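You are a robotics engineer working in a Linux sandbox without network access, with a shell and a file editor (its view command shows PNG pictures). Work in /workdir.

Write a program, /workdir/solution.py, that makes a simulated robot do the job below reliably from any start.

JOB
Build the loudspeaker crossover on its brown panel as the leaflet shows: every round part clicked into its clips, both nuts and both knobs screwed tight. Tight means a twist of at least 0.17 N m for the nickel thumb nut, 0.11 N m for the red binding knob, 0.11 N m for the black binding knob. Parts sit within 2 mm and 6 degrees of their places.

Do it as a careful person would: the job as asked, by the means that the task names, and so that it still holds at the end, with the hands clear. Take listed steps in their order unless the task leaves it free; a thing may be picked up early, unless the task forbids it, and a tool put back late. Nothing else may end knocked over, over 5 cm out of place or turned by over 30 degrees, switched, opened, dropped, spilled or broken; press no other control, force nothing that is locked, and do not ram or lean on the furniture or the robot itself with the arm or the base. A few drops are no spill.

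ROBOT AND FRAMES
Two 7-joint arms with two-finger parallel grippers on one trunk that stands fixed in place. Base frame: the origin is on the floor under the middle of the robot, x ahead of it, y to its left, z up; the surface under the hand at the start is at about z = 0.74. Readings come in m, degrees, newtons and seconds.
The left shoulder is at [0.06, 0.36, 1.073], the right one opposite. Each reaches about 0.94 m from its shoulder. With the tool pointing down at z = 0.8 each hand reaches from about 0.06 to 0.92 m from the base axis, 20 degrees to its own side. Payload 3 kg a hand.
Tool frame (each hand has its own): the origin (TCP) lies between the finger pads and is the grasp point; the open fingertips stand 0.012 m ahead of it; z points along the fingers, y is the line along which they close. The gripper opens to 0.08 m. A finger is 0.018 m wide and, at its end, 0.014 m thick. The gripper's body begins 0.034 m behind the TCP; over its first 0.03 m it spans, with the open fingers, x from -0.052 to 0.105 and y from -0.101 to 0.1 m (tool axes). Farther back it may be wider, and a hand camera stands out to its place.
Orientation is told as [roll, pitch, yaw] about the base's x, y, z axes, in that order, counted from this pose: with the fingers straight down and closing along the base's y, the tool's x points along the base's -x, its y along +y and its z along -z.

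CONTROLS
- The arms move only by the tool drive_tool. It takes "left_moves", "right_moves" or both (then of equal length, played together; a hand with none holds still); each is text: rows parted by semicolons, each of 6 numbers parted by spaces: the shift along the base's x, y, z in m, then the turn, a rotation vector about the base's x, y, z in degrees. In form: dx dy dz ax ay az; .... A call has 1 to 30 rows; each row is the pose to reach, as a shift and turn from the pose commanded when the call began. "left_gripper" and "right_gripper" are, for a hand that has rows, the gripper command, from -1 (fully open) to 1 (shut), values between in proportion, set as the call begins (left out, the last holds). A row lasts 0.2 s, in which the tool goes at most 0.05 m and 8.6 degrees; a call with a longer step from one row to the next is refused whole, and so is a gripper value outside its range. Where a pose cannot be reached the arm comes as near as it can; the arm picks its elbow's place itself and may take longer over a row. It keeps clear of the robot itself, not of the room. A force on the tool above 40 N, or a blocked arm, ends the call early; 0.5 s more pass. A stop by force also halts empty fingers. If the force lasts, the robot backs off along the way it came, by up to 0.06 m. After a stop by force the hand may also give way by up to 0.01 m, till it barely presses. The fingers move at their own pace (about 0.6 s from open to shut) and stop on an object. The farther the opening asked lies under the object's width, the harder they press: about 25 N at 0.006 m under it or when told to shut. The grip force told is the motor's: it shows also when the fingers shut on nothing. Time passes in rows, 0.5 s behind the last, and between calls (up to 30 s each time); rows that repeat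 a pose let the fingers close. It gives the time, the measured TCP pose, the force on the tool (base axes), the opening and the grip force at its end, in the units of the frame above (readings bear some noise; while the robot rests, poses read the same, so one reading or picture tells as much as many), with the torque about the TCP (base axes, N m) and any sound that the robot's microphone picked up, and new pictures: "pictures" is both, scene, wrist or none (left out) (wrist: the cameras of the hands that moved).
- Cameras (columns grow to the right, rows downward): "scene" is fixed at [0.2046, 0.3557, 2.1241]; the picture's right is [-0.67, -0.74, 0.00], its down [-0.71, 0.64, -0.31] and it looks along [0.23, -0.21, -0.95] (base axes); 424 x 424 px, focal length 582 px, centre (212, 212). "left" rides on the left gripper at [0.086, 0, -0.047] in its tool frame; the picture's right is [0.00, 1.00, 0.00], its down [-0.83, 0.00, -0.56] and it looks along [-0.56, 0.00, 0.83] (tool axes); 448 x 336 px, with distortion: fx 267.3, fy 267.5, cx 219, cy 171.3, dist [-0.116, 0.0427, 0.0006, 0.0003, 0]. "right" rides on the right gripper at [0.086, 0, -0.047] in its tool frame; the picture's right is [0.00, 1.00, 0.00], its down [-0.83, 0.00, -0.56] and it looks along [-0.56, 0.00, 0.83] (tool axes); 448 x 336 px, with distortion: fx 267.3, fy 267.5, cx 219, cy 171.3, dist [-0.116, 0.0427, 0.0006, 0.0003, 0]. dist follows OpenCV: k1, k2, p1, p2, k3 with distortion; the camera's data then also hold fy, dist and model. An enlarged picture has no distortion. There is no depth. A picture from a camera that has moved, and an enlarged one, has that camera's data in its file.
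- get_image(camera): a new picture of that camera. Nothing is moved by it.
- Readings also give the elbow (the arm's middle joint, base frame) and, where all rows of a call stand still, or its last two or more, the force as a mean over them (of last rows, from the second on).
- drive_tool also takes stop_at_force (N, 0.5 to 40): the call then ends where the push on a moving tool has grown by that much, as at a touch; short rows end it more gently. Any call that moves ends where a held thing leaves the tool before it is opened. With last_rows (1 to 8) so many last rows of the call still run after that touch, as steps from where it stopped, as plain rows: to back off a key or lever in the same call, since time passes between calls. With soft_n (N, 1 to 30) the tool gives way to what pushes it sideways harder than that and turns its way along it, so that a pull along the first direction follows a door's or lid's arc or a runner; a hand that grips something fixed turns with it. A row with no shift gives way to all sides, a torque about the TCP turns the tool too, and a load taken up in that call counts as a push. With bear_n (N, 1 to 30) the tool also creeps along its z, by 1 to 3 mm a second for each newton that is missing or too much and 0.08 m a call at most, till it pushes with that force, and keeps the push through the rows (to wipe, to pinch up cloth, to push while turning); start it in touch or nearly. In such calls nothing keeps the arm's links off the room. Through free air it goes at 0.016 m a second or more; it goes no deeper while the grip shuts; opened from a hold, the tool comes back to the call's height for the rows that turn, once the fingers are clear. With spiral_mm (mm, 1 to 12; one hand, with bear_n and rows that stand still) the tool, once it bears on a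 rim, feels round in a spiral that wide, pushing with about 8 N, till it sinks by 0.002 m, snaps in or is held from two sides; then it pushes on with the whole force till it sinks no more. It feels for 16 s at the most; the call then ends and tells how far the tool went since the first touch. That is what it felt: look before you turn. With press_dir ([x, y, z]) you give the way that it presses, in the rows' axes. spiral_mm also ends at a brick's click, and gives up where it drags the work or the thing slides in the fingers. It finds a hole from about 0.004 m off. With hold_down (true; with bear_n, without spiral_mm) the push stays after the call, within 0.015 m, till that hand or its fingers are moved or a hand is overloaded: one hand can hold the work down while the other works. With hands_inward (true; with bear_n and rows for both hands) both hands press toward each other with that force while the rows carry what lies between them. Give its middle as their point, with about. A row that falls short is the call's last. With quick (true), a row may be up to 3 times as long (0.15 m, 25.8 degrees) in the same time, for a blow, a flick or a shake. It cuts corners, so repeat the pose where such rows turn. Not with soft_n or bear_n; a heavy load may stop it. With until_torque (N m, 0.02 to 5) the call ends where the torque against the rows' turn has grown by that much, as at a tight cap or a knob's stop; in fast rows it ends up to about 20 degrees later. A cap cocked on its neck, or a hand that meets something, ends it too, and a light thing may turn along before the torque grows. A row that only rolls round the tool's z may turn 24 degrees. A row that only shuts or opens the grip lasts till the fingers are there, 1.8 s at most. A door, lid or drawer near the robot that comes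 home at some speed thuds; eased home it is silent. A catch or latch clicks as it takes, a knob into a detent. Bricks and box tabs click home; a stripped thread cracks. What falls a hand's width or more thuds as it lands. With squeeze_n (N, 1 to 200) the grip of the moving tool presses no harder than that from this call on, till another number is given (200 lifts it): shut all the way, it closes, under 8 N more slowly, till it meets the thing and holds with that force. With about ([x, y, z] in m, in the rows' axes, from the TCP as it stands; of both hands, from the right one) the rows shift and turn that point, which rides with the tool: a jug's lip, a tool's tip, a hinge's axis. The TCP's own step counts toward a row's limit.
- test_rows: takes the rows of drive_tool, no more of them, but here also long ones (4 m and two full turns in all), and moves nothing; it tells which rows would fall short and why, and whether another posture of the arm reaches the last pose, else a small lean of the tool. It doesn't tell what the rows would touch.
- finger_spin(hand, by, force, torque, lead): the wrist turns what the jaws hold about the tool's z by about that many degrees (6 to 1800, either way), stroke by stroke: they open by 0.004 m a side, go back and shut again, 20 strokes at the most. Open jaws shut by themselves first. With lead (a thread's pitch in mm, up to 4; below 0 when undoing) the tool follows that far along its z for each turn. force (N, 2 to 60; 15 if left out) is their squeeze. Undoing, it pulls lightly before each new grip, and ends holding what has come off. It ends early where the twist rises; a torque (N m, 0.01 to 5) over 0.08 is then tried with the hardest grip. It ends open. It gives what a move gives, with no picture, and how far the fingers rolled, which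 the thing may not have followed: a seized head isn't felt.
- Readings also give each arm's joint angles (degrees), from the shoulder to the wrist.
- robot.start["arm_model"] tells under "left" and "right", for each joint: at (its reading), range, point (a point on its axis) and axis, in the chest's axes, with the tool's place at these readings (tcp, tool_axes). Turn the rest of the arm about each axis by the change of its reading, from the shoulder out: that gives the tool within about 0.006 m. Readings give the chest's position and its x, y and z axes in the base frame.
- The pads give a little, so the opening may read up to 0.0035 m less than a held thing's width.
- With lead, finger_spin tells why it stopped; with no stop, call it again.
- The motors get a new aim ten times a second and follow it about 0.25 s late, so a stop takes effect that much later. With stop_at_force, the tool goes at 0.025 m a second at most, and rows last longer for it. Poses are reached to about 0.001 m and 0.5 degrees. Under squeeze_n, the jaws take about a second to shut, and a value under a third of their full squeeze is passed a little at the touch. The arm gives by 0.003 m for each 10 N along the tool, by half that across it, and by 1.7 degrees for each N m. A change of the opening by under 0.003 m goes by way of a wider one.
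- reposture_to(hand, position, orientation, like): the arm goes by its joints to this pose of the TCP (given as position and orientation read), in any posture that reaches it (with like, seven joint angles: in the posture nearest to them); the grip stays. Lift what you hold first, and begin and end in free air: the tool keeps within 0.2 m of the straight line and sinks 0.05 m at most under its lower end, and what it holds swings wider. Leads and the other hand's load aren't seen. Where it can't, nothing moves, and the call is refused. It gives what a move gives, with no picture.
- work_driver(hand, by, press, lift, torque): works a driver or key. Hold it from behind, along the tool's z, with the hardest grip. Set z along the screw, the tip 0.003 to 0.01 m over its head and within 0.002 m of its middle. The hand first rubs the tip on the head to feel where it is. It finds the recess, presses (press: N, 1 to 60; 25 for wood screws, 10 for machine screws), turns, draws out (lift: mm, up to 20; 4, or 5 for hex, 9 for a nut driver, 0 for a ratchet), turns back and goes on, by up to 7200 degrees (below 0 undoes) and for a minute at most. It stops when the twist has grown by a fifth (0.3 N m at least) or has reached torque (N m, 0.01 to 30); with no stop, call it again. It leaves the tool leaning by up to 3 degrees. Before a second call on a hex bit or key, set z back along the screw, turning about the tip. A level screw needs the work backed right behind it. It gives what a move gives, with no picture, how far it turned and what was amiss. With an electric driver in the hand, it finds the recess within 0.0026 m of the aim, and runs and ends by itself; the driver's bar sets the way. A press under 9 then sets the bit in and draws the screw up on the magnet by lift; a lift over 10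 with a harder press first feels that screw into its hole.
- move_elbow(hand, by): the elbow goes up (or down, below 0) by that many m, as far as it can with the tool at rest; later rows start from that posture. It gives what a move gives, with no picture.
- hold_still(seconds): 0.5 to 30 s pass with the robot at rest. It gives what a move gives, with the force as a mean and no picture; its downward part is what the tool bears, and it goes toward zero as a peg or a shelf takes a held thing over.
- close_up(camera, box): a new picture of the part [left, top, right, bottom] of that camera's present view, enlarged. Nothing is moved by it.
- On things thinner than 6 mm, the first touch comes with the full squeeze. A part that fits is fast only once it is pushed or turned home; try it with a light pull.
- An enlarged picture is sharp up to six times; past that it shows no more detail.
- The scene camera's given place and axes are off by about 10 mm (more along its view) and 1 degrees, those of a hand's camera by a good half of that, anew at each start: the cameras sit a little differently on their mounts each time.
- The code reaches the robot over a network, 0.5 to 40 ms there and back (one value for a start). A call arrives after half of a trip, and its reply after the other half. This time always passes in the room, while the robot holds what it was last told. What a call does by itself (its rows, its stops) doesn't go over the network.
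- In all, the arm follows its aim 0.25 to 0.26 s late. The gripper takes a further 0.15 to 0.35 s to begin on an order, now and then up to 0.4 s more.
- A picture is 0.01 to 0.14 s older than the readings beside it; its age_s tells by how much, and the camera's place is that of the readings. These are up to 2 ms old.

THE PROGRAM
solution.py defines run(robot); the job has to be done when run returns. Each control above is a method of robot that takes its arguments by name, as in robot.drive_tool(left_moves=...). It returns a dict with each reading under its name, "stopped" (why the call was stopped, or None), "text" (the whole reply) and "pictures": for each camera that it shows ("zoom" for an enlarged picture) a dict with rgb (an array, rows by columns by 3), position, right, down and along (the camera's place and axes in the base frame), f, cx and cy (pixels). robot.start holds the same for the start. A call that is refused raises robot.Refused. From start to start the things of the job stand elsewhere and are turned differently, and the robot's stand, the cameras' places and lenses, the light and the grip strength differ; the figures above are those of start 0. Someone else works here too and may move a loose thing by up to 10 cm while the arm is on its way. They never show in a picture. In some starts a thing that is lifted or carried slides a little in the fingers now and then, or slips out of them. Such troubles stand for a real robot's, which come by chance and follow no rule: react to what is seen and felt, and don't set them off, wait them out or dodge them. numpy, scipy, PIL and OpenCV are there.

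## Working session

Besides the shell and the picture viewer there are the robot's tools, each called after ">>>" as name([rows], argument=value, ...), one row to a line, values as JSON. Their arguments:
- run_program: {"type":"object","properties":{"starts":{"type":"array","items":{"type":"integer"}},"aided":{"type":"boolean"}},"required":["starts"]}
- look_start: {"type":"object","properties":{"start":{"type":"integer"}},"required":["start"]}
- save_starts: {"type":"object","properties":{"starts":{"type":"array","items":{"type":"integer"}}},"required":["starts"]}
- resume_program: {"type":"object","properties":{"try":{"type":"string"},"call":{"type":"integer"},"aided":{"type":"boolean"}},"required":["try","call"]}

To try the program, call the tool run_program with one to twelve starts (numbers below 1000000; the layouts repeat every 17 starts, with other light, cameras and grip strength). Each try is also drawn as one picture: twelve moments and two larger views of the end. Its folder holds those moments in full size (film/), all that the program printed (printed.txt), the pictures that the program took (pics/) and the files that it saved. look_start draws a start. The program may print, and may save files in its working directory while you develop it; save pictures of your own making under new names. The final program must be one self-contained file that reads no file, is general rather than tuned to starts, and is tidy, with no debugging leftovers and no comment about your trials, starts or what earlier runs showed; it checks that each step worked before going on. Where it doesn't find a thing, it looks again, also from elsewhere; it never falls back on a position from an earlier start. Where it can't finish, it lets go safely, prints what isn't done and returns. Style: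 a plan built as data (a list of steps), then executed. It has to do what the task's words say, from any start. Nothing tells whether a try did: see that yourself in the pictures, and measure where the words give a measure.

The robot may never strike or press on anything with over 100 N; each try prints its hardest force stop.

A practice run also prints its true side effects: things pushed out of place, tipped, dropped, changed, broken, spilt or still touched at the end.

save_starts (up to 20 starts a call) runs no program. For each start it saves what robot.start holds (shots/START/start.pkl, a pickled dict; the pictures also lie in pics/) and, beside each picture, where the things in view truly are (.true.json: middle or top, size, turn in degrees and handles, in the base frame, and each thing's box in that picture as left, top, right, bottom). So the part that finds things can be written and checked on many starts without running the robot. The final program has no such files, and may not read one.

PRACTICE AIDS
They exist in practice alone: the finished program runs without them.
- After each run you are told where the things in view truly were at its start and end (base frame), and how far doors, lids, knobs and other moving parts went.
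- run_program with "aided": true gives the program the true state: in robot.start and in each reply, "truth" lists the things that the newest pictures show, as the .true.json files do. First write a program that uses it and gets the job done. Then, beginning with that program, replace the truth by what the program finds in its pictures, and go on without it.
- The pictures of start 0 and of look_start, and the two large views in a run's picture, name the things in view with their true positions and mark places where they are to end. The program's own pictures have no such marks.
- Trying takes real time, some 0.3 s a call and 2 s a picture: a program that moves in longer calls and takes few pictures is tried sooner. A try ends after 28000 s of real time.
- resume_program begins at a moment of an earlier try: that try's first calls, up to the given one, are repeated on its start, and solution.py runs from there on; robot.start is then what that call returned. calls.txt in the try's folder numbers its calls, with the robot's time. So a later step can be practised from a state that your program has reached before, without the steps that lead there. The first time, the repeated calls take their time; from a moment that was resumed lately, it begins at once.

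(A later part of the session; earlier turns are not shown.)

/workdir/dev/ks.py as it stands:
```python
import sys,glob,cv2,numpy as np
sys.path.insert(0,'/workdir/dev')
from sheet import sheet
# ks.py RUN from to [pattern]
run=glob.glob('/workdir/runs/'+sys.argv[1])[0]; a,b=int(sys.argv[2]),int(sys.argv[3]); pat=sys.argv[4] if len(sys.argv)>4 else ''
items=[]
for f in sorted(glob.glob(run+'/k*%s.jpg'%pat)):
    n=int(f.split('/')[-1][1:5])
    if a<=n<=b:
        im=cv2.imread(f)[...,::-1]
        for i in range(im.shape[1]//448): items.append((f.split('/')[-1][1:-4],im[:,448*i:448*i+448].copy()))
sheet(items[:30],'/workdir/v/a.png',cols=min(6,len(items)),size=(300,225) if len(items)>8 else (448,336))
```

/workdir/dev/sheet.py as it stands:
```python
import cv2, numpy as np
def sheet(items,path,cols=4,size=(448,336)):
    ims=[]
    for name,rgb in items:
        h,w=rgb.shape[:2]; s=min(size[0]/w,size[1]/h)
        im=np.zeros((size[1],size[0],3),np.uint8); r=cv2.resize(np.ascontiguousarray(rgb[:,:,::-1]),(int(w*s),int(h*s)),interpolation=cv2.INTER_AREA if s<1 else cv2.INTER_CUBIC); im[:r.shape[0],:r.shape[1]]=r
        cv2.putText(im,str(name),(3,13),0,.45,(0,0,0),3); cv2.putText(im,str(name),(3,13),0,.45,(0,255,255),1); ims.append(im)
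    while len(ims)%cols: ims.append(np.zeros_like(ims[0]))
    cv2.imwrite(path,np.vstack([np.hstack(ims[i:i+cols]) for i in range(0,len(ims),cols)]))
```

>>> run_program(starts=[80,70,52,67,56,57,61,54], aided=true)

```text
start 80: the program ran to its end; ended at 2876 s after 2902 calls; force stops 2, the hardest at 40 N; side effects: none; picture: runs/026_start80/film.png
truly, at the start (base frame, m): large air coil middle [0.768, 0.053, 0.753], turned -73.0 degrees; clamp disc middle [0.657, -0.063, 0.762], turned -90.0 degrees; small air coil middle [0.772, -0.218, 0.75], turned -70.0 degrees; clamp disc middle [0.657, -0.151, 0.762], turned -90.0 degrees; red post collar middle [0.384, 0.013, 0.744], turned 4.0 degrees; black post collar middle [0.797, -0.099, 0.744], turned -21.0 degrees; green power resistor middle [0.477, 0.472, 0.747], turned -113.0 degrees; blue film capacitor middle [0.701, 0.304, 0.76], turned -137.0 degrees; white speaker fuse middle [0.828, 0.455, 0.747], turned 85.0 degrees; yellow film capacitor middle [0.801, 0.425, 0.753], turned 76.0 degrees; red tweeter capacitor middle [0.789, 0.285, 0.75], turned 0.0 degrees; green power resistor middle [0.458, 0.31, 0.747], turned 5.0 degrees; iron-cored coil middle [0.483, 0.373, 0.752], turned 140.0 degrees; nickel thumb nut middle [0.559, -0.202, 0.747], turned -174.0 degrees; nickel thumb nut middle [0.622, -0.227, 0.747], turned 16.0 degrees; red binding knob middle [0.471, -0.061, 0.749], turned 10.0 degrees
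truly, at the end (base frame, m): large air coil middle [0.655, 0.228, 0.767], turned 118.0 degrees; clamp disc middle [0.654, 0.227, 0.782], turned -41.0 degrees; small air coil middle [0.659, 0.147, 0.764], turned -15.0 degrees; clamp disc middle [0.658, 0.147, 0.776], turned -80.0 degrees; black post collar middle [0.665, 0.034, 0.758], turned 10.0 degrees; green power resistor middle [0.619, 0.053, 0.766], turned -90.0 degrees; blue film capacitor middle [0.551, 0.139, 0.767], turned -90.0 degrees; white speaker fuse middle [0.545, 0.053, 0.766], turned 90.0 degrees; yellow film capacitor middle [0.594, 0.225, 0.772], turned 90.0 degrees; red tweeter capacitor middle [0.599, 0.139, 0.769], turned -90.0 degrees; green power resistor middle [0.582, 0.053, 0.766], turned -90.0 degrees; nickel thumb nut middle [0.655, 0.227, 0.792], turned -18.0 degrees; red binding knob middle [0.665, 0.079, 0.771], turned -154.0 degrees; black binding knob middle [0.665, 0.033, 0.771], turned -131.0 degrees; brass thumb nut middle [0.553, 0.563, 0.759], turned -90.0 degrees; brass thumb nut middle [0.553, 0.617, 0.759], turned -90.0 degrees
the left arm was stopped on its way; trying again
the left arm was stopped on its way; trying again
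the nickel thumb nut has slipped in the fingers; trying again
the nickel thumb nut is not where it was seen; trying again
the fingers shut to 3 mm, not on the nickel thumb nut; trying again
the fingers shut to 31 mm, not on the nickel thumb nut; trying again
the fingers met something beside the nickel thumb nut; trying again
the nickel thumb nut is not where it was seen; trying again
the nickel thumb nut is not where it was seen; trying again
the nickel thumb nut is not where it was seen; trying again
the nickel thumb nut is not where it was seen; trying again
the nickel thumb nut is not where it was seen; trying again
the fingers shut to 31 mm, not on the nickel thumb nut; trying again
the fingers shut to 31 mm, not on the nickel thumb nut; trying again
the nickel thumb nut is not where it was seen; trying again
the fingers shut to 3 mm, not on the nickel thumb nut; trying again
the fingers met something beside the nickel thumb nut; trying again
the fingers met something beside the nickel thumb nut; trying again
the nickel thumb nut is not where it was seen; trying again
the fingers met something beside the nickel thumb nut; trying again
Stopped: the fingers met something beside the nickel thumb nut.
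Not done: nickel thumb nut.

start 70: the program ran to its end; ended at 1630 s after 1555 calls; force stops 1, the hardest at 40 N; side effects: none; picture: runs/026_start70/film.png
truly, at the start (base frame, m): large air coil middle [0.69, -0.191, 0.765], turned -90.0 degrees; clamp disc middle [0.62, -0.191, 0.762], turned -90.0 degrees; small air coil middle [0.737, -0.075, 0.75], turned -125.0 degrees; clamp disc middle [0.621, -0.279, 0.762], turned -90.0 degrees; red post collar middle [0.572, -0.265, 0.756], turned -169.0 degrees; black post collar middle [0.385, 0.082, 0.744], turned 24.0 degrees; green power resistor middle [0.484, 0.295, 0.759], turned 143.0 degrees; blue film capacitor middle [0.724, 0.181, 0.748], turned -105.0 degrees; white speaker fuse middle [0.663, 0.411, 0.747], turned 40.0 degrees; yellow film capacitor middle [0.433, 0.211, 0.753], turned 117.0 degrees; red tweeter capacitor middle [0.593, 0.399, 0.75], turned -76.0 degrees; green power resistor middle [0.448, 0.398, 0.747], turned -78.0 degrees; iron-cored coil middle [0.733, 0.063, 0.752], turned -143.0 degrees; nickel thumb nut middle [0.445, -0.113, 0.747], turned -88.0 degrees; nickel thumb nut middle [0.694, -0.249, 0.759], turned -98.0 degrees; red binding knob middle [0.748, -0.319, 0.749], turned 78.0 degrees
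truly, at the end (base frame, m): large air coil middle [0.607, 0.127, 0.767], turned -138.0 degrees; clamp disc middle [0.607, 0.128, 0.782], turned -145.0 degrees; small air coil middle [0.61, 0.047, 0.764], turned -127.0 degrees; clamp disc middle [0.609, 0.047, 0.776], turned -101.0 degrees; black post collar middle [0.615, -0.067, 0.758], turned 179.0 degrees; blue film capacitor middle [0.502, 0.04, 0.767], turned -90.0 degrees; yellow film capacitor middle [0.545, 0.126, 0.772], turned 90.0 degrees; red tweeter capacitor middle [0.55, 0.039, 0.769], turned -90.0 degrees; iron-cored coil middle [0.498, 0.126, 0.771], turned -90.0 degrees; nickel thumb nut middle [0.606, 0.127, 0.792], turned 106.0 degrees; nickel thumb nut middle [0.61, 0.047, 0.786], turned -8.0 degrees; red binding knob middle [0.616, -0.021, 0.771], turned -141.0 degrees; black binding knob middle [0.615, -0.067, 0.771], turned 177.0 degrees; grey capacitor carrier middle [0.598, 0.286, 0.754], turned -90.0 degrees
the left arm was stopped while it pressed; trying again
The crossover is built.

start 52: the program ran to its end; ended at 1644 s after 1585 calls; force stops 2, the hardest at 40 N; side effects: none; picture: runs/026_start52/film.png
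truly, at the start (base frame, m): large air coil middle [0.673, -0.197, 0.765], turned -151.0 degrees; clamp disc middle [0.607, -0.113, 0.762], turned -90.0 degrees; small air coil middle [0.743, -0.105, 0.75], turned 13.0 degrees; clamp disc middle [0.607, -0.201, 0.762], turned -90.0 degrees; red post collar middle [0.359, -0.087, 0.744], turned 0.0 degrees; black post collar middle [0.381, 0.139, 0.744], turned 171.0 degrees; green power resistor middle [0.41, 0.321, 0.747], turned 7.0 degrees; blue film capacitor middle [0.699, 0.127, 0.748], turned 30.0 degrees; white speaker fuse middle [0.725, 0.192, 0.747], turned -36.0 degrees; yellow film capacitor middle [0.593, 0.449, 0.753], turned 93.0 degrees; red tweeter capacitor middle [0.737, 0.319, 0.756], turned 169.0 degrees; green power resistor middle [0.663, 0.274, 0.759], turned -90.0 degrees; iron-cored coil middle [0.728, 0.387, 0.752], turned 91.0 degrees; nickel thumb nut middle [0.522, -0.264, 0.747], turned -165.0 degrees; nickel thumb nut middle [0.465, -0.237, 0.75], turned -35.0 degrees; red binding knob middle [0.746, -0.015, 0.749], turned -60.0 degrees
truly, at the end (base frame, m): large air coil middle [0.604, 0.178, 0.767], turned 93.0 degrees; clamp disc middle [0.604, 0.177, 0.782], turned -130.0 degrees; small air coil middle [0.609, 0.098, 0.764], turned 19.0 degrees; clamp disc middle [0.609, 0.097, 0.776], turned -86.0 degrees; green power resistor middle [0.532, 0.003, 0.766], turned -90.0 degrees; blue film capacitor middle [0.501, 0.089, 0.767], turned 90.0 degrees; white speaker fuse middle [0.495, 0.004, 0.766], turned -90.0 degrees; yellow film capacitor middle [0.544, 0.175, 0.772], turned 90.0 degrees; red tweeter capacitor middle [0.549, 0.089, 0.769], turned 90.0 degrees; green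 power resistor middle [0.569, 0.003, 0.766], turned 90.0 degrees; iron-cored coil middle [0.497, 0.176, 0.771], turned -90.0 degrees; nickel thumb nut middle [0.605, 0.178, 0.792], turned -58.0 degrees; nickel thumb nut middle [0.609, 0.098, 0.786], turned 142.0 degrees; red binding knob middle [0.615, 0.03, 0.771], turned 135.0 degrees; black binding knob middle [0.615, -0.016, 0.771], turned 37.0 degrees; brass thumb nut middle [0.503, 0.513, 0.759], turned -90.0 degrees
the left arm was stopped while it pressed; trying again
the left arm was stopped while it pressed; trying again
The crossover is built.

start 67: the program ran to its end; ended at 3108 s after 3247 calls; force stops 0; side effects: none; picture: runs/026_start67/film.png
truly, at the start (base frame, m): large air coil middle [0.775, -0.314, 0.753], turned -168.0 degrees; clamp disc middle [0.477, -0.223, 0.762], turned -90.0 degrees; small air coil middle [0.539, -0.327, 0.762], turned -104.0 degrees; clamp disc middle [0.477, -0.311, 0.762], turned -90.0 degrees; red post collar middle [0.336, -0.299, 0.749], turned 96.0 degrees; black post collar middle [0.736, -0.116, 0.744], turned -48.0 degrees; green power resistor middle [0.425, -0.007, 0.747], turned 30.0 degrees; blue film capacitor middle [0.782, 0.275, 0.748], turned 44.0 degrees; white speaker fuse middle [0.701, 0.095, 0.747], turned -81.0 degrees; yellow film capacitor middle [0.752, -0.015, 0.753], turned 94.0 degrees; red tweeter capacitor middle [0.594, 0.33, 0.762], turned 92.0 degrees; green power resistor middle [0.43, 0.219, 0.747], turned -111.0 degrees; iron-cored coil middle [0.677, 0.353, 0.752], turned 19.0 degrees; nickel thumb nut middle [0.374, -0.341, 0.759], turned -129.0 degrees; nickel thumb nut middle [0.423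, -0.228, 0.759], turned 55.0 degrees; red binding knob middle [0.771, -0.255, 0.749], turned -17.0 degrees
truly, at the end (base frame, m): large air coil middle [0.605, 0.078, 0.767], turned -167.0 degrees; clamp disc middle [0.605, 0.078, 0.782], turned -86.0 degrees; small air coil middle [0.598, 0.029, 0.764], turned -106.0 degrees; clamp disc middle [0.609, -0.002, 0.772], turned -44.0 degrees; red post collar middle [0.614, -0.07, 0.758], turned 135.0 degrees; black post collar middle [0.614, -0.116, 0.758], turned -46.0 degrees; green power resistor middle [0.531, -0.096, 0.766], turned 89.0 degrees; white speaker fuse middle [0.494, -0.096, 0.766], turned -91.0 degrees; yellow film capacitor middle [0.544, 0.076, 0.772], turned 89.0 degrees; red tweeter capacitor middle [0.549, -0.01, 0.769], turned 89.0 degrees; green power resistor middle [0.568, -0.096, 0.766], turned -91.0 degrees; nickel thumb nut middle [0.369, -0.338, 0.761], turned -129.0 degrees; nickel thumb nut middle [0.423, -0.228, 0.759], turned 55.0 degrees; red binding knob middle [0.614, -0.07, 0.771], turned 81.0 degrees; black binding knob middle [0.614, -0.116, 0.771], turned -32.0 degrees; brass thumb nut middle [0.503, 0.467, 0.759], turned -90.0 degrees
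the clamp disc does not sit in its place; trying again
the fingers shut to 40 mm, not on the clamp disc; trying again
the clamp disc does not sit in its place; trying again
the clamp disc is not where it was seen; trying again
the clamp disc is not where it was seen; trying again
the clamp disc is not where it was seen; trying again
the clamp disc is not where it was seen; trying again
the clamp disc is not where it was seen; trying again
the clamp disc is not where it was seen; trying again
the clamp disc is not where it was seen; trying again
the clamp disc is not where it was seen; trying again
the clamp disc is not where it was seen; trying again
the clamp disc is not where it was seen; trying again
the clamp disc is not where it was seen; trying again
the clamp disc is not where it was seen; trying again
the fingers met something beside the clamp disc; trying again
the clamp disc is not where it was seen; trying again
the fingers met something beside the clamp disc; trying again
the clamp disc is not where it was seen; trying again
the clamp disc is not where it was seen; trying again
Stopped: the clamp disc is not where it was seen.
Not done: clamp disc, nickel thumb nut, nickel thumb nut.

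start 56: the program ran to its end; ended at 1589 s after 1570 calls; force stops 2, the hardest at 40 N; side effects: none; picture: runs/026_start56/film.png
truly, at the start (base frame, m): large air coil middle [0.455, -0.05, 0.753], turned 163.0 degrees; clamp disc middle [0.657, -0.163, 0.762], turned -90.0 degrees; small air coil middle [0.785, -0.21, 0.756], turned 142.0 degrees; clamp disc middle [0.657, -0.251, 0.762], turned -90.0 degrees; red post collar middle [0.78, -0.088, 0.744], turned 4.0 degrees; black post collar middle [0.42, -0.142, 0.744], turned 174.0 degrees; green power resistor middle [0.737, 0.271, 0.759], turned -41.0 degrees; blue film capacitor middle [0.634, 0.338, 0.76], turned -138.0 degrees; white speaker fuse middle [0.499, 0.363, 0.747], turned 172.0 degrees; yellow film capacitor middle [0.733, 0.056, 0.753], turned 104.0 degrees; red tweeter capacitor middle [0.767, 0.152, 0.75], turned -128.0 degrees; green power resistor middle [0.793, -0.007, 0.747], turned 71.0 degrees; iron-cored coil middle [0.705, 0.42, 0.752], turned 143.0 degrees; nickel thumb nut middle [0.672, -0.314, 0.747], turned 77.0 degrees; nickel thumb nut middle [0.578, -0.24, 0.759], turned -95.0 degrees; red binding knob middle [0.538, -0.299, 0.749], turned -84.0 degrees
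truly, at the end (base frame, m): large air coil middle [0.654, 0.128, 0.767], turned 163.0 degrees; clamp disc middle [0.654, 0.128, 0.782], turned -120.0 degrees; small air coil middle [0.658, 0.047, 0.764], turned 150.0 degrees; clamp disc middle [0.658, 0.047, 0.776], turned -168.0 degrees; red post collar middle [0.663, -0.02, 0.758], turned 7.0 degrees; black post collar middle [0.663, -0.066, 0.758], turned -166.0 degrees; green power resistor middle [0.581, -0.047, 0.766], turned -90.0 degrees; blue film capacitor middle [0.55, 0.039, 0.767], turned -90.0 degrees; white speaker fuse middle [0.544, -0.046, 0.766], turned 90.0 degrees; yellow film capacitor middle [0.593, 0.125, 0.772], turned 90.0 degrees; red tweeter capacitor middle [0.598, 0.039, 0.769], turned -90.0 degrees; green power resistor middle [0.618, -0.047, 0.766], turned 90.0 degrees; iron-cored coil middle [0.546, 0.126, 0.771], turned 90.0 degrees; nickel thumb nut middle [0.658, 0.048, 0.786], turned -176.0 degrees; nickel thumb nut middle [0.654, 0.128, 0.792], turned 25.0 degrees; red binding knob middle [0.664, -0.02, 0.771], turned 29.0 degrees
the right arm was stopped on its way; trying again
The crossover is built.

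start 57: the program ran to its end; ended at 1461 s after 1478 calls; force stops 0; side effects: none; picture: runs/026_start57/film.png
truly, at the start (base frame, m): large air coil middle [0.543, -0.209, 0.763], turned 90.0 degrees; clamp disc middle [0.654, -0.075, 0.762], turned -91.0 degrees; small air coil middle [0.742, -0.017, 0.757], turned -148.0 degrees; clamp disc middle [0.652, -0.163, 0.762], turned -91.0 degrees; red post collar middle [0.789, 0.119, 0.744], turned -114.0 degrees; black post collar middle [0.602, -0.079, 0.756], turned 8.0 degrees; green power resistor middle [0.48, 0.377, 0.747], turned 44.0 degrees; blue film capacitor middle [0.739, 0.136, 0.748], turned 83.0 degrees; white speaker fuse middle [0.689, 0.495, 0.747], turned 176.0 degrees; yellow film capacitor middle [0.754, 0.225, 0.753], turned -78.0 degrees; red tweeter capacitor middle [0.48, 0.428, 0.75], turned -137.0 degrees; green power resistor middle [0.796, 0.371, 0.747], turned -53.0 degrees; iron-cored coil middle [0.79, 0.508, 0.752], turned 12.0 degrees; nickel thumb nut middle [0.464, -0.102, 0.747], turned 38.0 degrees; nickel thumb nut middle [0.811, -0.19, 0.747], turned 91.0 degrees; red binding knob middle [0.481, 0.119, 0.749], turned 60.0 degrees
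truly, at the end (base frame, m): large air coil middle [0.654, 0.226, 0.767], turned 124.0 degrees; clamp disc middle [0.655, 0.227, 0.782], turned -96.0 degrees; small air coil middle [0.657, 0.147, 0.764], turned -74.0 degrees; clamp disc middle [0.657, 0.147, 0.776], turned -76.0 degrees; red post collar middle [0.662, 0.079, 0.758], turned -112.0 degrees; black post collar middle [0.661, 0.032, 0.758], turned 1.0 degrees; green power resistor middle [0.579, 0.053, 0.766], turned 89.0 degrees; blue film capacitor middle [0.549, 0.14, 0.767], turned 89.0 degrees; white speaker fuse middle [0.542, 0.054, 0.766], turned 89.0 degrees; yellow film capacitor middle [0.594, 0.225, 0.772], turned -91.0 degrees; red tweeter capacitor middle [0.597, 0.139, 0.769], turned 89.0 degrees; green power resistor middle [0.616, 0.053, 0.767], turned 89.0 degrees; nickel thumb nut middle [0.655, 0.226, 0.792], turned 113.0 degrees; nickel thumb nut middle [0.657, 0.146, 0.786], turned -68.0 degrees; red binding knob middle [0.662, 0.078, 0.771], turned 162.0 degrees; black binding knob middle [0.661, 0.032, 0.771], turned -24.0 degrees
the green power resistor is not where it was seen; trying again
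the left arm was stopped on its way; trying again
The crossover is built.

start 61: the program ran to its end; ended at 1493 s after 1449 calls; force stops 2, the hardest at 40 N; side effects: none; picture: runs/026_start61/film.png
truly, at the start (base frame, m): large air coil middle [0.725, -0.25, 0.762], turned 110.0 degrees; clamp disc middle [0.607, -0.213, 0.762], turned -90.0 degrees; small air coil middle [0.692, -0.137, 0.75], turned 37.0 degrees; clamp disc middle [0.607, -0.301, 0.762], turned -90.0 degrees; red post collar middle [0.435, -0.131, 0.744], turned 152.0 degrees; black post collar middle [0.568, -0.363, 0.744], turned 166.0 degrees; green power resistor middle [0.75, 0.305, 0.747], turned -160.0 degrees; blue film capacitor middle [0.736, -0.039, 0.748], turned -34.0 degrees; white speaker fuse middle [0.534, 0.232, 0.759], turned -156.0 degrees; yellow film capacitor middle [0.418, 0.21, 0.753], turned -165.0 degrees; red tweeter capacitor middle [0.412, 0.362, 0.75], turned 45.0 degrees; green power resistor middle [0.694, 0.189, 0.759], turned -55.0 degrees; iron-cored coil middle [0.725, 0.108, 0.752], turned -88.0 degrees; nickel thumb nut middle [0.414, -0.004, 0.747], turned -79.0 degrees; nickel thumb nut middle [0.504, -0.356, 0.747], turned -91.0 degrees; red binding knob middle [0.418, -0.267, 0.749], turned -14.0 degrees
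truly, at the end (base frame, m): large air coil middle [0.607, 0.075, 0.767], turned 121.0 degrees; clamp disc middle [0.607, 0.075, 0.782], turned -146.0 degrees; small air coil middle [0.609, -0.006, 0.764], turned -47.0 degrees; clamp disc middle [0.61, -0.005, 0.776], turned -79.0 degrees; red post collar middle [0.614, -0.074, 0.758], turned 15.0 degrees; black post collar middle [0.614, -0.119, 0.758], turned 83.0 degrees; blue film capacitor middle [0.501, -0.011, 0.767], turned 89.0 degrees; yellow film capacitor middle [0.546, 0.074, 0.772], turned -91.0 degrees; red tweeter capacitor middle [0.549, -0.013, 0.769], turned -91.0 degrees; green power resistor middle [0.568, -0.099, 0.766], turned -91.0 degrees; iron-cored coil middle [0.499, 0.074, 0.771], turned -91.0 degrees; nickel thumb nut middle [0.607, 0.075, 0.792], turned 83.0 degrees; nickel thumb nut middle [0.61, -0.006, 0.786], turned -4.0 degrees; black binding knob middle [0.614, -0.12, 0.771], turned -13.0 degrees
The crossover is built.

start 54: the program ran to its end; ended at 1464 s after 1443 calls; force stops 0; side effects: none; picture: runs/026_start54/film.png
truly, at the start (base frame, m): large air coil middle [0.766, 0.025, 0.753], turned -54.0 degrees; clamp disc middle [0.657, -0.063, 0.762], turned -90.0 degrees; small air coil middle [0.777, 0.113, 0.75], turned -155.0 degrees; clamp disc middle [0.657, -0.151, 0.762], turned -90.0 degrees; red post collar middle [0.422, 0.008, 0.744], turned 136.0 degrees; black post collar middle [0.766, 0.195, 0.744], turned 122.0 degrees; green power resistor middle [0.482, 0.198, 0.747], turned -59.0 degrees; blue film capacitor middle [0.601, 0.516, 0.748], turned -24.0 degrees; white speaker fuse middle [0.488, 0.38, 0.747],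 turned 18.0 degrees; yellow film capacitor middle [0.743, 0.502, 0.753], turned -106.0 degrees; red tweeter capacitor middle [0.813, 0.461, 0.75], turned 122.0 degrees; green power resistor middle [0.54, 0.429, 0.759], turned -145.0 degrees; iron-cored coil middle [0.745, 0.317, 0.764], turned -48.0 degrees; nickel thumb nut middle [0.546, -0.087, 0.759], turned 171.0 degrees; nickel thumb nut middle [0.795, -0.126, 0.747], turned 147.0 degrees; red binding knob middle [0.529, -0.218, 0.749], turned -125.0 degrees
truly, at the end (base frame, m): large air coil middle [0.655, 0.227, 0.767], turned -24.0 degrees; clamp disc middle [0.655, 0.227, 0.782], turned -84.0 degrees; small air coil middle [0.659, 0.146, 0.764], turned -156.0 degrees; clamp disc middle [0.658, 0.146, 0.776], turned -90.0 degrees; yellow film capacitor middle [0.594, 0.225, 0.772], turned -90.0 degrees; red tweeter capacitor middle [0.598, 0.138, 0.769], turned 90.0 degrees; iron-cored coil middle [0.547, 0.225, 0.771], turned -91.0 degrees; nickel thumb nut middle [0.655, 0.227, 0.792], turned 15.0 degrees; nickel thumb nut middle [0.658, 0.146, 0.786], turned -14.0 degrees; brass thumb nut middle [0.553, 0.563, 0.759], turned -90.0 degrees; brass thumb nut middle [0.553, 0.617, 0.759], turned -90.0 degrees; nylon spacer middle [0.553, 0.667, 0.756], turned -90.0 degrees; brass thumb nut middle [0.607, 0.563, 0.759], turned -90.0 degrees; brass thumb nut middle [0.607, 0.617, 0.759], turned -90.0 degrees; nylon spacer middle [0.603, 0.667, 0.756], turned -90.0 degrees; plug-in fuse middle [0.653, 0.585, 0.755], turned -90.0 degrees
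The crossover is built.
```

```bash
cd /workdir; sort -k2 -n /tmp/mon.txt | tail -3; awk 'NR%15==0' /tmp/mon.txt | head -30; for s in 80 70 52 67 56 57 61 54; do echo "== $s"; grep -E "TROUBLE|stop:|END|REFUSED|found " runs/026_start$s/log.txt | cut -c1-220 | head -12; done
```

```text
bash: line 63: setsid: command not found
== 80
214/111 found 17 of 17 []
242/179    stop: stopped in row 6 (left hand): the force on the tool changed by as much as was asked; the commanded pose now lies on the row's line, as far along as th
1008/982    stop: stopped in row 4 (left hand): the held thing left the tool; the commanded pose is now the measured one
1008/982 TROUBLE the left arm was stopped on its way
1046/1025    stop: stopped in row 15 (left hand): the held thing left the tool; the commanded pose is now the measured one
1046/1025 TROUBLE the left arm was stopped on its way
1244/1233    stop: stopped in row 1 (left hand): the force on the tool passed its limit at 40 N (the readings are from after the stop); the commanded pose is now the mea
1298/1280    stop: stopped in row 3 (left hand): the held thing left the tool; the commanded pose is now the measured one
1330/1312    stop: stopped in row 5 (left hand): the force on the tool changed by as much as was asked; the commanded pose now lies on the row's line, as far along as th
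1473/1506    stop: stopped in row 6 (right hand): the force on the tool changed by as much as was asked; the commanded pose now lies on the row's line, as far along as t
1502/1539    stop: stopped in row 6 (right hand): the force on the tool changed by as much as was asked; the commanded pose now lies on the row's line, as far along as t
1518/1558    stop: stopped in row 3 (right hand): the force on the tool passed its limit at 40 N (the readings are from after the stop); the commanded pose is now the me
== 70
214/109 found 17 of 17 [('green pow', 0.6)]
348/278    stop: stopped in row 7 (left hand): the force on the tool changed by as much as was asked; the commanded pose now lies on the row's line, as far along as th
569/486    stop: stopped in row 4 (left hand): the force on the tool passed its limit at 40 N (the readings are from after the stop); the commanded pose is now the mea
569/486 TROUBLE the left arm was stopped while it pressed
928/883    stop: stopped in row 7 (right hand): the force on the tool changed by as much as was asked; the commanded pose now lies on the row's line, as far along as t
955/912    stop: stopped in row 7 (right hand): the force on the tool changed by as much as was asked; the commanded pose now lies on the row's line, as far along as t
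1555/1630 END done 17 real 2145 panel [ 0.5599  0.04    0.754  -0.0055]
== 52
214/104 found 17 of 17 []
355/277    stop: stopped in row 7 (left hand): the force on the tool changed by as much as was asked; the commanded pose now lies on the row's line, as far along as th
562/477    stop: stopped in row 6 (left hand): the force on the tool changed by as much as was asked; the commanded pose now lies on the row's line, as far along as th
606/519    stop: stopped in row 4 (left hand): the force on the tool passed its limit at 40 N (the readings are from after the stop); the commanded pose is now the mea
606/519 TROUBLE the left arm was stopped while it pressed
628/543    stop: stopped in row 4 (left hand): the force on the tool passed its limit at 40 N (the readings are from after the stop); the commanded pose is now the mea
628/543 TROUBLE the left arm was stopped while it pressed
989/945    stop: stopped in row 7 (right hand): the force on the tool changed by as much as was asked; the commanded pose now lies on the row's line, as far along as t
1467/1491    stop: stopped in row 7 (right hand): the force on the tool changed by as much as was asked; the commanded pose now lies on the row's line, as far along as t
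1585/1644 END done 17 real 2099 panel [0.5589 0.0898 0.754  0.0043]
== 67
214/107 found 17 of 17 []
403/326    stop: stopped in row 7 (left hand): the force on the tool changed by as much as was asked; the commanded pose now lies on the row's line, as far along as th
487/415    stop: stopped in row 7 (left hand): the force on the tool changed by as much as was asked; the commanded pose now lies on the row's line, as far along as th
626/556    stop: stopped in row 7 (left hand): the force on the tool changed by as much as was asked; the commanded pose now lies on the row's line, as far along as th
776/715    stop: stopped in row 6 (right hand): the force on the tool changed by as much as was asked; the commanded pose now lies on the row's line, as far along as t
1280/1271 TROUBLE the clamp disc does not sit in its place
1300/1294 TROUBLE the fingers shut to 40 mm, not on the clamp disc
1313/1311    stop: stopped in row 1 (left hand): the force on the tool changed by as much as was asked; the commanded pose now lies on the row's line, as far along as th
1357/1348 TROUBLE the clamp disc does not sit in its place
1383/1365 TROUBLE the clamp disc is not where it was seen
1497/1438 found 3 of 3 [('clamp dis', np.float64(0.5))]
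1528/1491 TROUBLE the clamp disc is not where it was seen
== 56
214/102 found 17 of 17 []
361/278    stop: stopped in row 6 (left hand): the force on the tool changed by as much as was asked; the commanded pose now lies on the row's line, as far along as th
447/364    stop: stopped in row 7 (left hand): the force on the tool changed by as much as was asked; the commanded pose now lies on the row's line, as far along as th
798/695    stop: stopped in row 1 (right hand): the force on the tool passed its limit at 40 N (the readings are from after the stop); the commanded pose is now the me
948/880    stop: stopped in row 4 (right hand): the force on the tool changed by as much as was asked; the commanded pose now lies on the row's line, as far along as t
1234/1191    stop: stopped in row 1 (right hand): the force on the tool passed its limit at 40 N (the readings are from after the stop); the commanded pose is now the me
1290/1241    stop: stopped in row 3 (right hand): the held thing left the tool; the commanded pose is now the measured one
1318/1267    stop: stopped in row 10 (right hand): the held thing left the tool; the commanded pose is now the measured one
1318/1267 TROUBLE the right arm was stopped on its way
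1570/1589 END done 17 real 2115 panel [ 0.6074  0.04    0.754  -0.0016]
== 57
214/105 found 17 of 17 []
294/206 TROUBLE the green power resistor is not where it was seen
370/290    stop: stopped in row 7 (left hand): the force on the tool changed by as much as was asked; the commanded pose now lies on the row's line, as far along as th
616/518    stop: stopped in row 3 (left hand): the held thing left the tool; the commanded pose is now the measured one
616/518 TROUBLE the left arm was stopped on its way
1478/1461 END done 17 real 1949 panel [ 0.6067  0.1392  0.754  -0.0175]
== 61
214/109 found 17 of 17 []
239/175    stop: stopped in row 7 (left hand): the force on the tool changed by as much as was asked; the commanded pose now lies on the row's line, as far along as th
752/677    stop: stopped in row 1 (right hand): the force on the tool passed its limit at 40 N (the readings are from after the stop); the commanded pose is now the me
1158/1139    stop: stopped in row 1 (right hand): the force on the tool passed its limit at 40 N (the readings are from after the stop); the commanded pose is now the me
1449/1493 END done 17 real 1976 panel [ 0.5598 -0.0131  0.754  -0.0165]
== 54
214/104 found 17 of 17 [('blue film', 0.59)]
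350/270    stop: stopped in row 6 (left hand): the force on the tool changed by as much as was asked; the commanded pose now lies on the row's line, as far along as th
427/350    stop: stopped in row 7 (left hand): the force on the tool changed by as much as was asked; the commanded pose now lies on the row's line, as far along as th
1443/1464 END done 17 real 1954 panel [ 0.6082  0.1388  0.754  -0.0082]
```

```bash
cd /workdir; grep -n "STEP small air" runs/026_start67/log.txt; awk '/STEP small air/{f=1} f{print}' runs/026_start67/log.txt | cut -c1-230 | head -70
```

```text
211:1110/1112 STEP small air coil (50, 8)
1110/1112 STEP small air coil (50, 8)
1110/1112 grasp right cost 1.5 [ 0.5388 -0.3265  0.7681] [-2. -2.  0.] 7.0 held [-0.  -0.   6.2]
1113/1117 elbow [0.1961, -0.2772, 1.3591] [48.4, 16.1, -35.4, 142.1, 17.5, 24.4, -8.3] None
1118/1120 look small air coil 0.87 moved [-0.2  0.3 -0.3] [ 0.05  0.01 -1.  ] TRUE err [-0.2  0.6 -0.4] tilt 0
1123/1127 down False [-0.2 -0.5  0.6] [-0.9 -0.2  0.1]
1127/1131 hold 0.7 [0.2 0.6 4.8] skew -1.2 was [0.3 0.  4.7] w 0.0404 TRUE err [-0.4  0.7 -0.1] tilt 0
1134/1136 track 143 [ 0.1 -0.   0.  -0.2] 
1135/1136 hold 0.72 [0.4 0.4 4.3] skew 3.5 was [0.2 0.6 4.8] w 0.0404 TRUE err [-1.   0.8 -0.3] tilt 1
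1138/1139 hold 0.67 [0.8 0.6 4.1] skew 3.4 was [0.4 0.4 4.3] w 0.0404 TRUE err [-0.5  0.7  0.8] tilt 4
1159/1166 slip [-0.4  0.2  1.4] [-2.83 -1.58  6.06]
1168/1174 look small air coil 0.93 moved [-0.  -0.4  0. ] [-0.04 -0.01  1.  ] TRUE err [-0.7  0.6  0. ] tilt 0
1172/1174 track 92 [-0.1 -0.   0.  -0. ] 
1172/1174 inspect [ 0.1 -0.4  0. ] 2.4 True
1172/1174 STEP clamp disc (46, 88)
1172/1174 grasp right cost 4.7 [ 0.4767 -0.222   0.7707] [-0.  0.  0.] 4.0 held [-0.  -0.   8.5]
1179/1181 look clamp disc 0.83 moved [ 0.2 -0.3 -0.3] [ 0.03  0.   -1.  ] TRUE err [-0.1  0.7 -0.1] tilt 0
1184/1187 down False [ 0.4 -0.2 -0.1] [ 0.4 -0.1  0.2]
1188/1191 hold 0.65 [-0.   0.5  7.7] skew -1.0 was [-0.3  0.   8.6] w 0.0307 TRUE err [-1.3 -0.1 -0.1] tilt 1
1195/1196 track 89 [-0.2 -0.   0.  -0.2] 
1196/1196 hold 0.71 [-0.4  0.4  7.8] skew -0.5 was [-0.   0.5  7.7] w 0.0307 TRUE err [-0.7  0.5 -0.6] tilt 1
1199/1199 hold 0.67 [-0.5  0.3  8. ] skew -0.3 was [-0.4  0.4  7.8] w 0.0307 TRUE err [-0.3 -0.2 -0.8] tilt 1
1213/1215 slip [0.3 0.4 1.7] [-3.52 -1.01  6.19]
1222/1223 look clamp disc 0.8 moved [-0.1 -0.1 -0.1] [-0.02 -0.01  1.  ] TRUE err [-0.2 -0.1  0.4] tilt 0
1226/1223 track 96 [ 0.3  0.   0.  -0.2] 
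1226/1223 inspect [-0.4 -0.1 -0.1] 1.2 True
1226/1223 STEP clamp disc (50, 8)
1226/1223 grasp right cost 5.0 [ 0.4766 -0.3101  0.7708] [-1. -0.  0.] 5.0 held [-0.   0.   8.5]
1232/1229 look clamp disc 0.88 moved [ 0.  -0.1 -0. ] [ 0.02 -0.01 -1.  ] TRUE err [-0.3  0.6  0.2] tilt 0
1237/1234 down False [-0. -0.  0.] [-0.8  0.3 -0.4]
1241/1238 hold 0.64 [-0.3  0.4  8.7] skew 0.2 was [-0.   0.   8.5] w 0.0305 TRUE err [ 0.3  0.5 -0.5] tilt 1
1248/1243 track 100 [-0.  -0.   0.  -0.1] 
1249/1243 hold 0.67 [-0.5  0.5  8.4] skew 0.1 was [-0.3  0.4  8.7] w 0.0305 TRUE err [-0.1  0.8 -0.8] tilt 1
1252/1246 hold 0.64 [-0.9  0.4  8.7] skew 0.3 was [-0.5  0.5  8.4] w 0.0305 TRUE err [-0.2  0.2 -0.6] tilt 1
1267/1264 slip [0.1 0.1 0.8] [-2.62  1.31  6.45]
1276/1271 look clamp disc 0.23 moved [ -4.4 -11.7  -7.3] [-0.7   0.71  0.  ] TRUE err [ -4.2 -12.7 -53.8] tilt 0
1280/1271 track 100 [-0.1  0.   0.   0.1] 
1280/1271 inspect [ -4.3 -11.7  -7.3] 89.8 True
1280/1271 TROUBLE the clamp disc does not sit in its place
1281/1275 grasp right cost 5.4 [ 0.6084 -0.0025  0.7885] [ 2.  0. -0.] 17.0 held [-0. -0. 11.]
1287/1280 look clamp disc 0.87 moved [-10.2  33.6  -1.3] [ 0.03  0.01 -1.  ] TRUE err [-0.8  0.4  0.2] tilt 0
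1287/1280 grasp right cost 5.6 [0.5982 0.0314 0.7847] [ 0. -0.  0.] 90.0 held [0.  0.  8.5]
1293/1286 look clamp disc 0.88 moved [-0.3  0.2 -0.1] [-0.01  0.02 -1.  ] TRUE err [-1.1  0.6  0.1] tilt 0
1297/1291 down False [-0.1 -0.2 -0.1] [ 0.2 -0.3 -0.2]
1300/1294 TROUBLE the fingers shut to 40 mm, not on the clamp disc
1301/1295 grasp left cost 7.7 [0.5981 0.0316 0.7846] [ 0. -0.  0.] -70.0 held [-0.   0.   8.5]
1303/1301 unwind [-25.  -42.3  -2.8 164.7  -1.7  57.6 -26.1] [ 17.3   3.2   0.8 132.6  -0.1  44.2  18.4] [0.5496 0.1998 0.9597]
1309/1305 look clamp disc 0.87 moved [-0.2 -0.  -0.2] [ 0.   -0.02 -1.  ] TRUE err [-0.1  0.5 -0.1] tilt 0
1313/1311    stop: stopped in row 1 (left hand): the force on the tool changed by as much as was asked; the commanded pose now lies on the row's line, as far along as th
1313/1311 down True [-0.1 -0.2 -1.9] [-0.3  0.1  0.7]
1318/1315 hold 0.58 [-0.3  0.4 10.7] skew 1.3 was [ 0.4  0.  10.5] w 0.03 TRUE err [ 0.2  0.3 -0.5] tilt 0
1325/1319 track 67 [ 0.7 -0.3  0.   2.5] 
1326/1319 hold 0.64 [-1.8  0.5 10.8] skew 1.6 was [-0.3  0.4 10.7] w 0.03 TRUE err [ 1.4  0.2 -0.8] tilt 1
1329/1322 hold 0.62 [-1.5  0.5 10.8] skew 1.6 was [-1.8  0.5 10.8] w 0.03 TRUE err [ 1.2 -0.3 -1.5] tilt 1
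1344/1341 slip [ 0.5  0.  -1.2] [ 1.12 -0.85  6.43]
1353/1348 look clamp disc 0.72 moved [-0.5  0.4 -3.9] [ 0.09 -0.3   0.95] TRUE err [-0.8  0.3  0.6] tilt 19
1357/1348 track 65 [-0.   0.1  0.   0. ] 
1357/1348 inspect [-0.5  0.3 -3.9] 18.1 True
1357/1348 TROUBLE the clamp disc does not sit in its place
1358/1350 grasp left cost 40.0 [ 0.6086 -0.0032  0.7837] [17.  5. -0.] -74.0 held [-2.  0. 11.]
1364/1355 look clamp disc 0.85 moved [0.5 0.2 0.3] [ 0.11 -0.28  0.95] TRUE err [-0.3  0.5  0.9] tilt 19
1383/1365 search clamp disc [ 0.6082 -0.0017  0.7726] (array([0.4799, 0.1679, 0.7551]), array([-0.0742, -0.911 , -0.4057]), np.float64(0.53617835521698))
1383/1365 TROUBLE the clamp disc is not where it was seen
1497/1438 tray 8672 [0.034 0.262] -3
1497/1438 found 3 of 3 [('clamp dis', np.float64(0.5))]
1497/1438 grasp right cost 22.5 [ 0.3429 -0.3868  0.7811] [20. -1.  0.] 88.0 held [0.  0.  9.2]
1503/1470 look clamp disc 0.58 moved [ 17.8  36.9 -25.6] [ 0.04 -0.53 -0.85] TRUE err [-248.2 -344.7  -25.2] tilt 19
1503/1470 grasp right cost 97.4 [ 0.3593 -0.3515  0.7593] [-10.  -4.   0.] 85.0 held [-7.   0.  11.5]
1509/1479 look clamp disc 0.46 moved [-0.2  1.7 -6.3] [ 0.24 -0.85 -0.47] TRUE err [-248.5 -343.   -31.5] tilt 19
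1511/1484    drive_tool ["right hand out of reach, approached as far as the arm can: row 1 (row 1: the arm would meet the robot's body; short by 0.015 m and 6.0 degrees)"] None
1517/1486    drive_tool ["right hand out of reach, approached as far as the arm can: row 1 (row 1: the arm would meet the robot's body; short by 0.037 m and 15.0 degrees)"] None
```

```bash
cd /workdir; cat dev/mv.py; python3 dev/mv.py 026_start67 1252 1290 | cut -c1-250; python3 dev/ks.py 026_start67 1245 1365
```

```text
import sys,re,glob
# mv.py RUN from to [side]: compact moves
d=glob.glob('/workdir/runs/'+sys.argv[1])[0]; a,b=int(sys.argv[2]),int(sys.argv[3]); side=sys.argv[4] if len(sys.argv)>4 else 'lr'
for l in open(d+'/moves.txt'):
    if l.startswith(' '): continue
    w=l.split()
    if a<=int(w[0])<=b and w[2] in side:
        x,y=l.split('->'); v=re.findall(r'\[([^\]]*)\]',x); u=re.findall(r'\[([^\]]*)\]',y); by=[float(t) for t in v[0].split()]
        F=lambda s,k=1:' '.join('%.0f'%(float(t)*k) for t in s.split(','))
        mid=y.split(']')[3].split()
        print(w[0],w[2],w[3],'by',' '.join('%.0f'%(t*(1000 if i<3 else 1)) for i,t in enumerate(by)),'| at',F(u[0],1000),'o',F(u[1]),'F',F(u[2]),'w %.1f'%(float(mid[1])*1000),'q',F(u[3]),'STOP' if 'stopped' in y else '','SHORT' if 'short' in y else '')
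1253 r 1 by -1 -0 -2 -0 0 0 | at 607 -2 804 o 0 0 15 F -0 0 -0 w 30.5 q 53 42 -21 102 22 40 4  
1254 r 1 by 0 -1 -1 -0 0 0 | at 607 -3 802 o 0 0 15 F -0 0 0 w 30.5 q 52 42 -21 102 22 40 4  
1255 r 1 by 0 1 1 -0 0 0 | at 607 -2 804 o 0 0 15 F -0 -0 -0 w 30.5 q 53 42 -21 102 22 40 4  
1256 r 1 by 1 -1 -0 -0 0 0 | at 608 -2 803 o 0 0 15 F 1 0 -0 w 30.5 q 52 42 -21 102 22 40 4  
1257 r 3 by 0 0 0 0 0 0 | at 608 -2 803 o 0 0 15 F 1 0 0 w 30.5 q 52 42 -21 102 22 40 4  
1258 r 4 by -0 -0 -2 -0 0 0 | at 608 -2 801 o 0 0 15 F 0 0 0 w 30.5 q 52 42 -21 102 22 40 4  
1259 r 4 by -0 -0 -2 -0 0 0 | at 608 -2 799 o 0 0 15 F 1 1 -0 w 30.5 q 52 43 -21 102 22 40 4  
1260 r 4 by -0 -0 -2 -0 0 0 | at 607 -3 797 o 0 0 15 F 0 -1 0 w 30.5 q 52 43 -20 102 22 40 4  
1261 r 4 by 0 0 -2 -0 0 0 | at 608 -3 794 o 0 0 15 F -1 0 0 w 30.5 q 52 43 -20 101 22 39 4  
1262 r 4 by -0 0 -2 -0 0 0 | at 608 -2 792 o 0 0 15 F 0 1 -1 w 30.5 q 52 44 -20 101 22 39 4  
1263 r 4 by -0 -0 -2 -0 0 0 | at 608 -2 790 o 0 0 15 F 0 1 1 w 30.5 q 52 44 -20 101 22 39 4  
1264 r 4 by -0 -0 -2 -0 0 0 | at 608 -2 788 o 0 0 15 F -0 0 0 w 30.5 q 52 44 -20 101 22 39 4  
1265 r 4 by -0 -0 -2 -0 0 0 | at 608 -2 786 o 0 0 15 F -0 -1 1 w 30.5 q 52 44 -20 101 22 39 4  
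1266 r 4 by -0 -0 -2 -0 0 0 | at 608 -2 786 o 0 0 15 F -0 1 3 w 30.5 q 52 44 -20 101 22 39 4  
1267 r 4 by 0 0 -1 0 0 0 | at 608 -2 786 o 0 0 15 F -3 1 6 w 30.5 q 52 44 -20 101 22 39 4  
1268 r 3 by -0 0 2 0 0 0 | at 608 -3 786 o 0 0 15 F 0 3 2 w 30.5 q 52 44 -20 101 22 39 4  
1269 r 1 by 0 0 0 0 0 0 | at 607 -3 785 o 0 0 15 F -0 0 -0 w 41.3 q 52 44 -20 101 22 38 4  
1270 r 3 by 0 0 35 0 0 0 | at 608 -4 820 o 0 0 15 F 1 -0 -0 w 41.3 q 53 40 -21 102 21 41 5  
1271 r 2 by 12 -42 36 -0 0 0 | at 620 -46 856 o 0 0 15 F -1 1 -1 w 41.3 q 50 35 -23 106 19 43 2  
1274 r 2 by -12 43 -25 -0 0 -0 | at 608 -3 832 o 0 0 15 F 0 -0 -1 w 41.3 q 53 39 -22 102 21 43 5  
1281 r 2 by 0 -0 20 0 0 0 | at 608 -2 852 o 0 0 15 F 1 -0 -0 w 41.3 q 54 37 -23 103 20 44 6  
1282 r 2 by -12 41 9 2 -0 1 | at 596 38 860 o 2 -0 16 F 0 -1 -0 w 48.6 q 55 37 -21 100 20 45 8  
1285 r 2 by 12 -42 -26 -0 -0 0 | at 608 -3 836 o 2 -0 16 F 1 1 0 w 45.8 q 51 38 -20 103 21 42 3  
1288 r 6 by 35 34 20 -1 -1 73 | at 644 32 854 o -0 0 90 F 0 -0 0 w 45.8 q 40 42 -8 90 6 49 -60  
```

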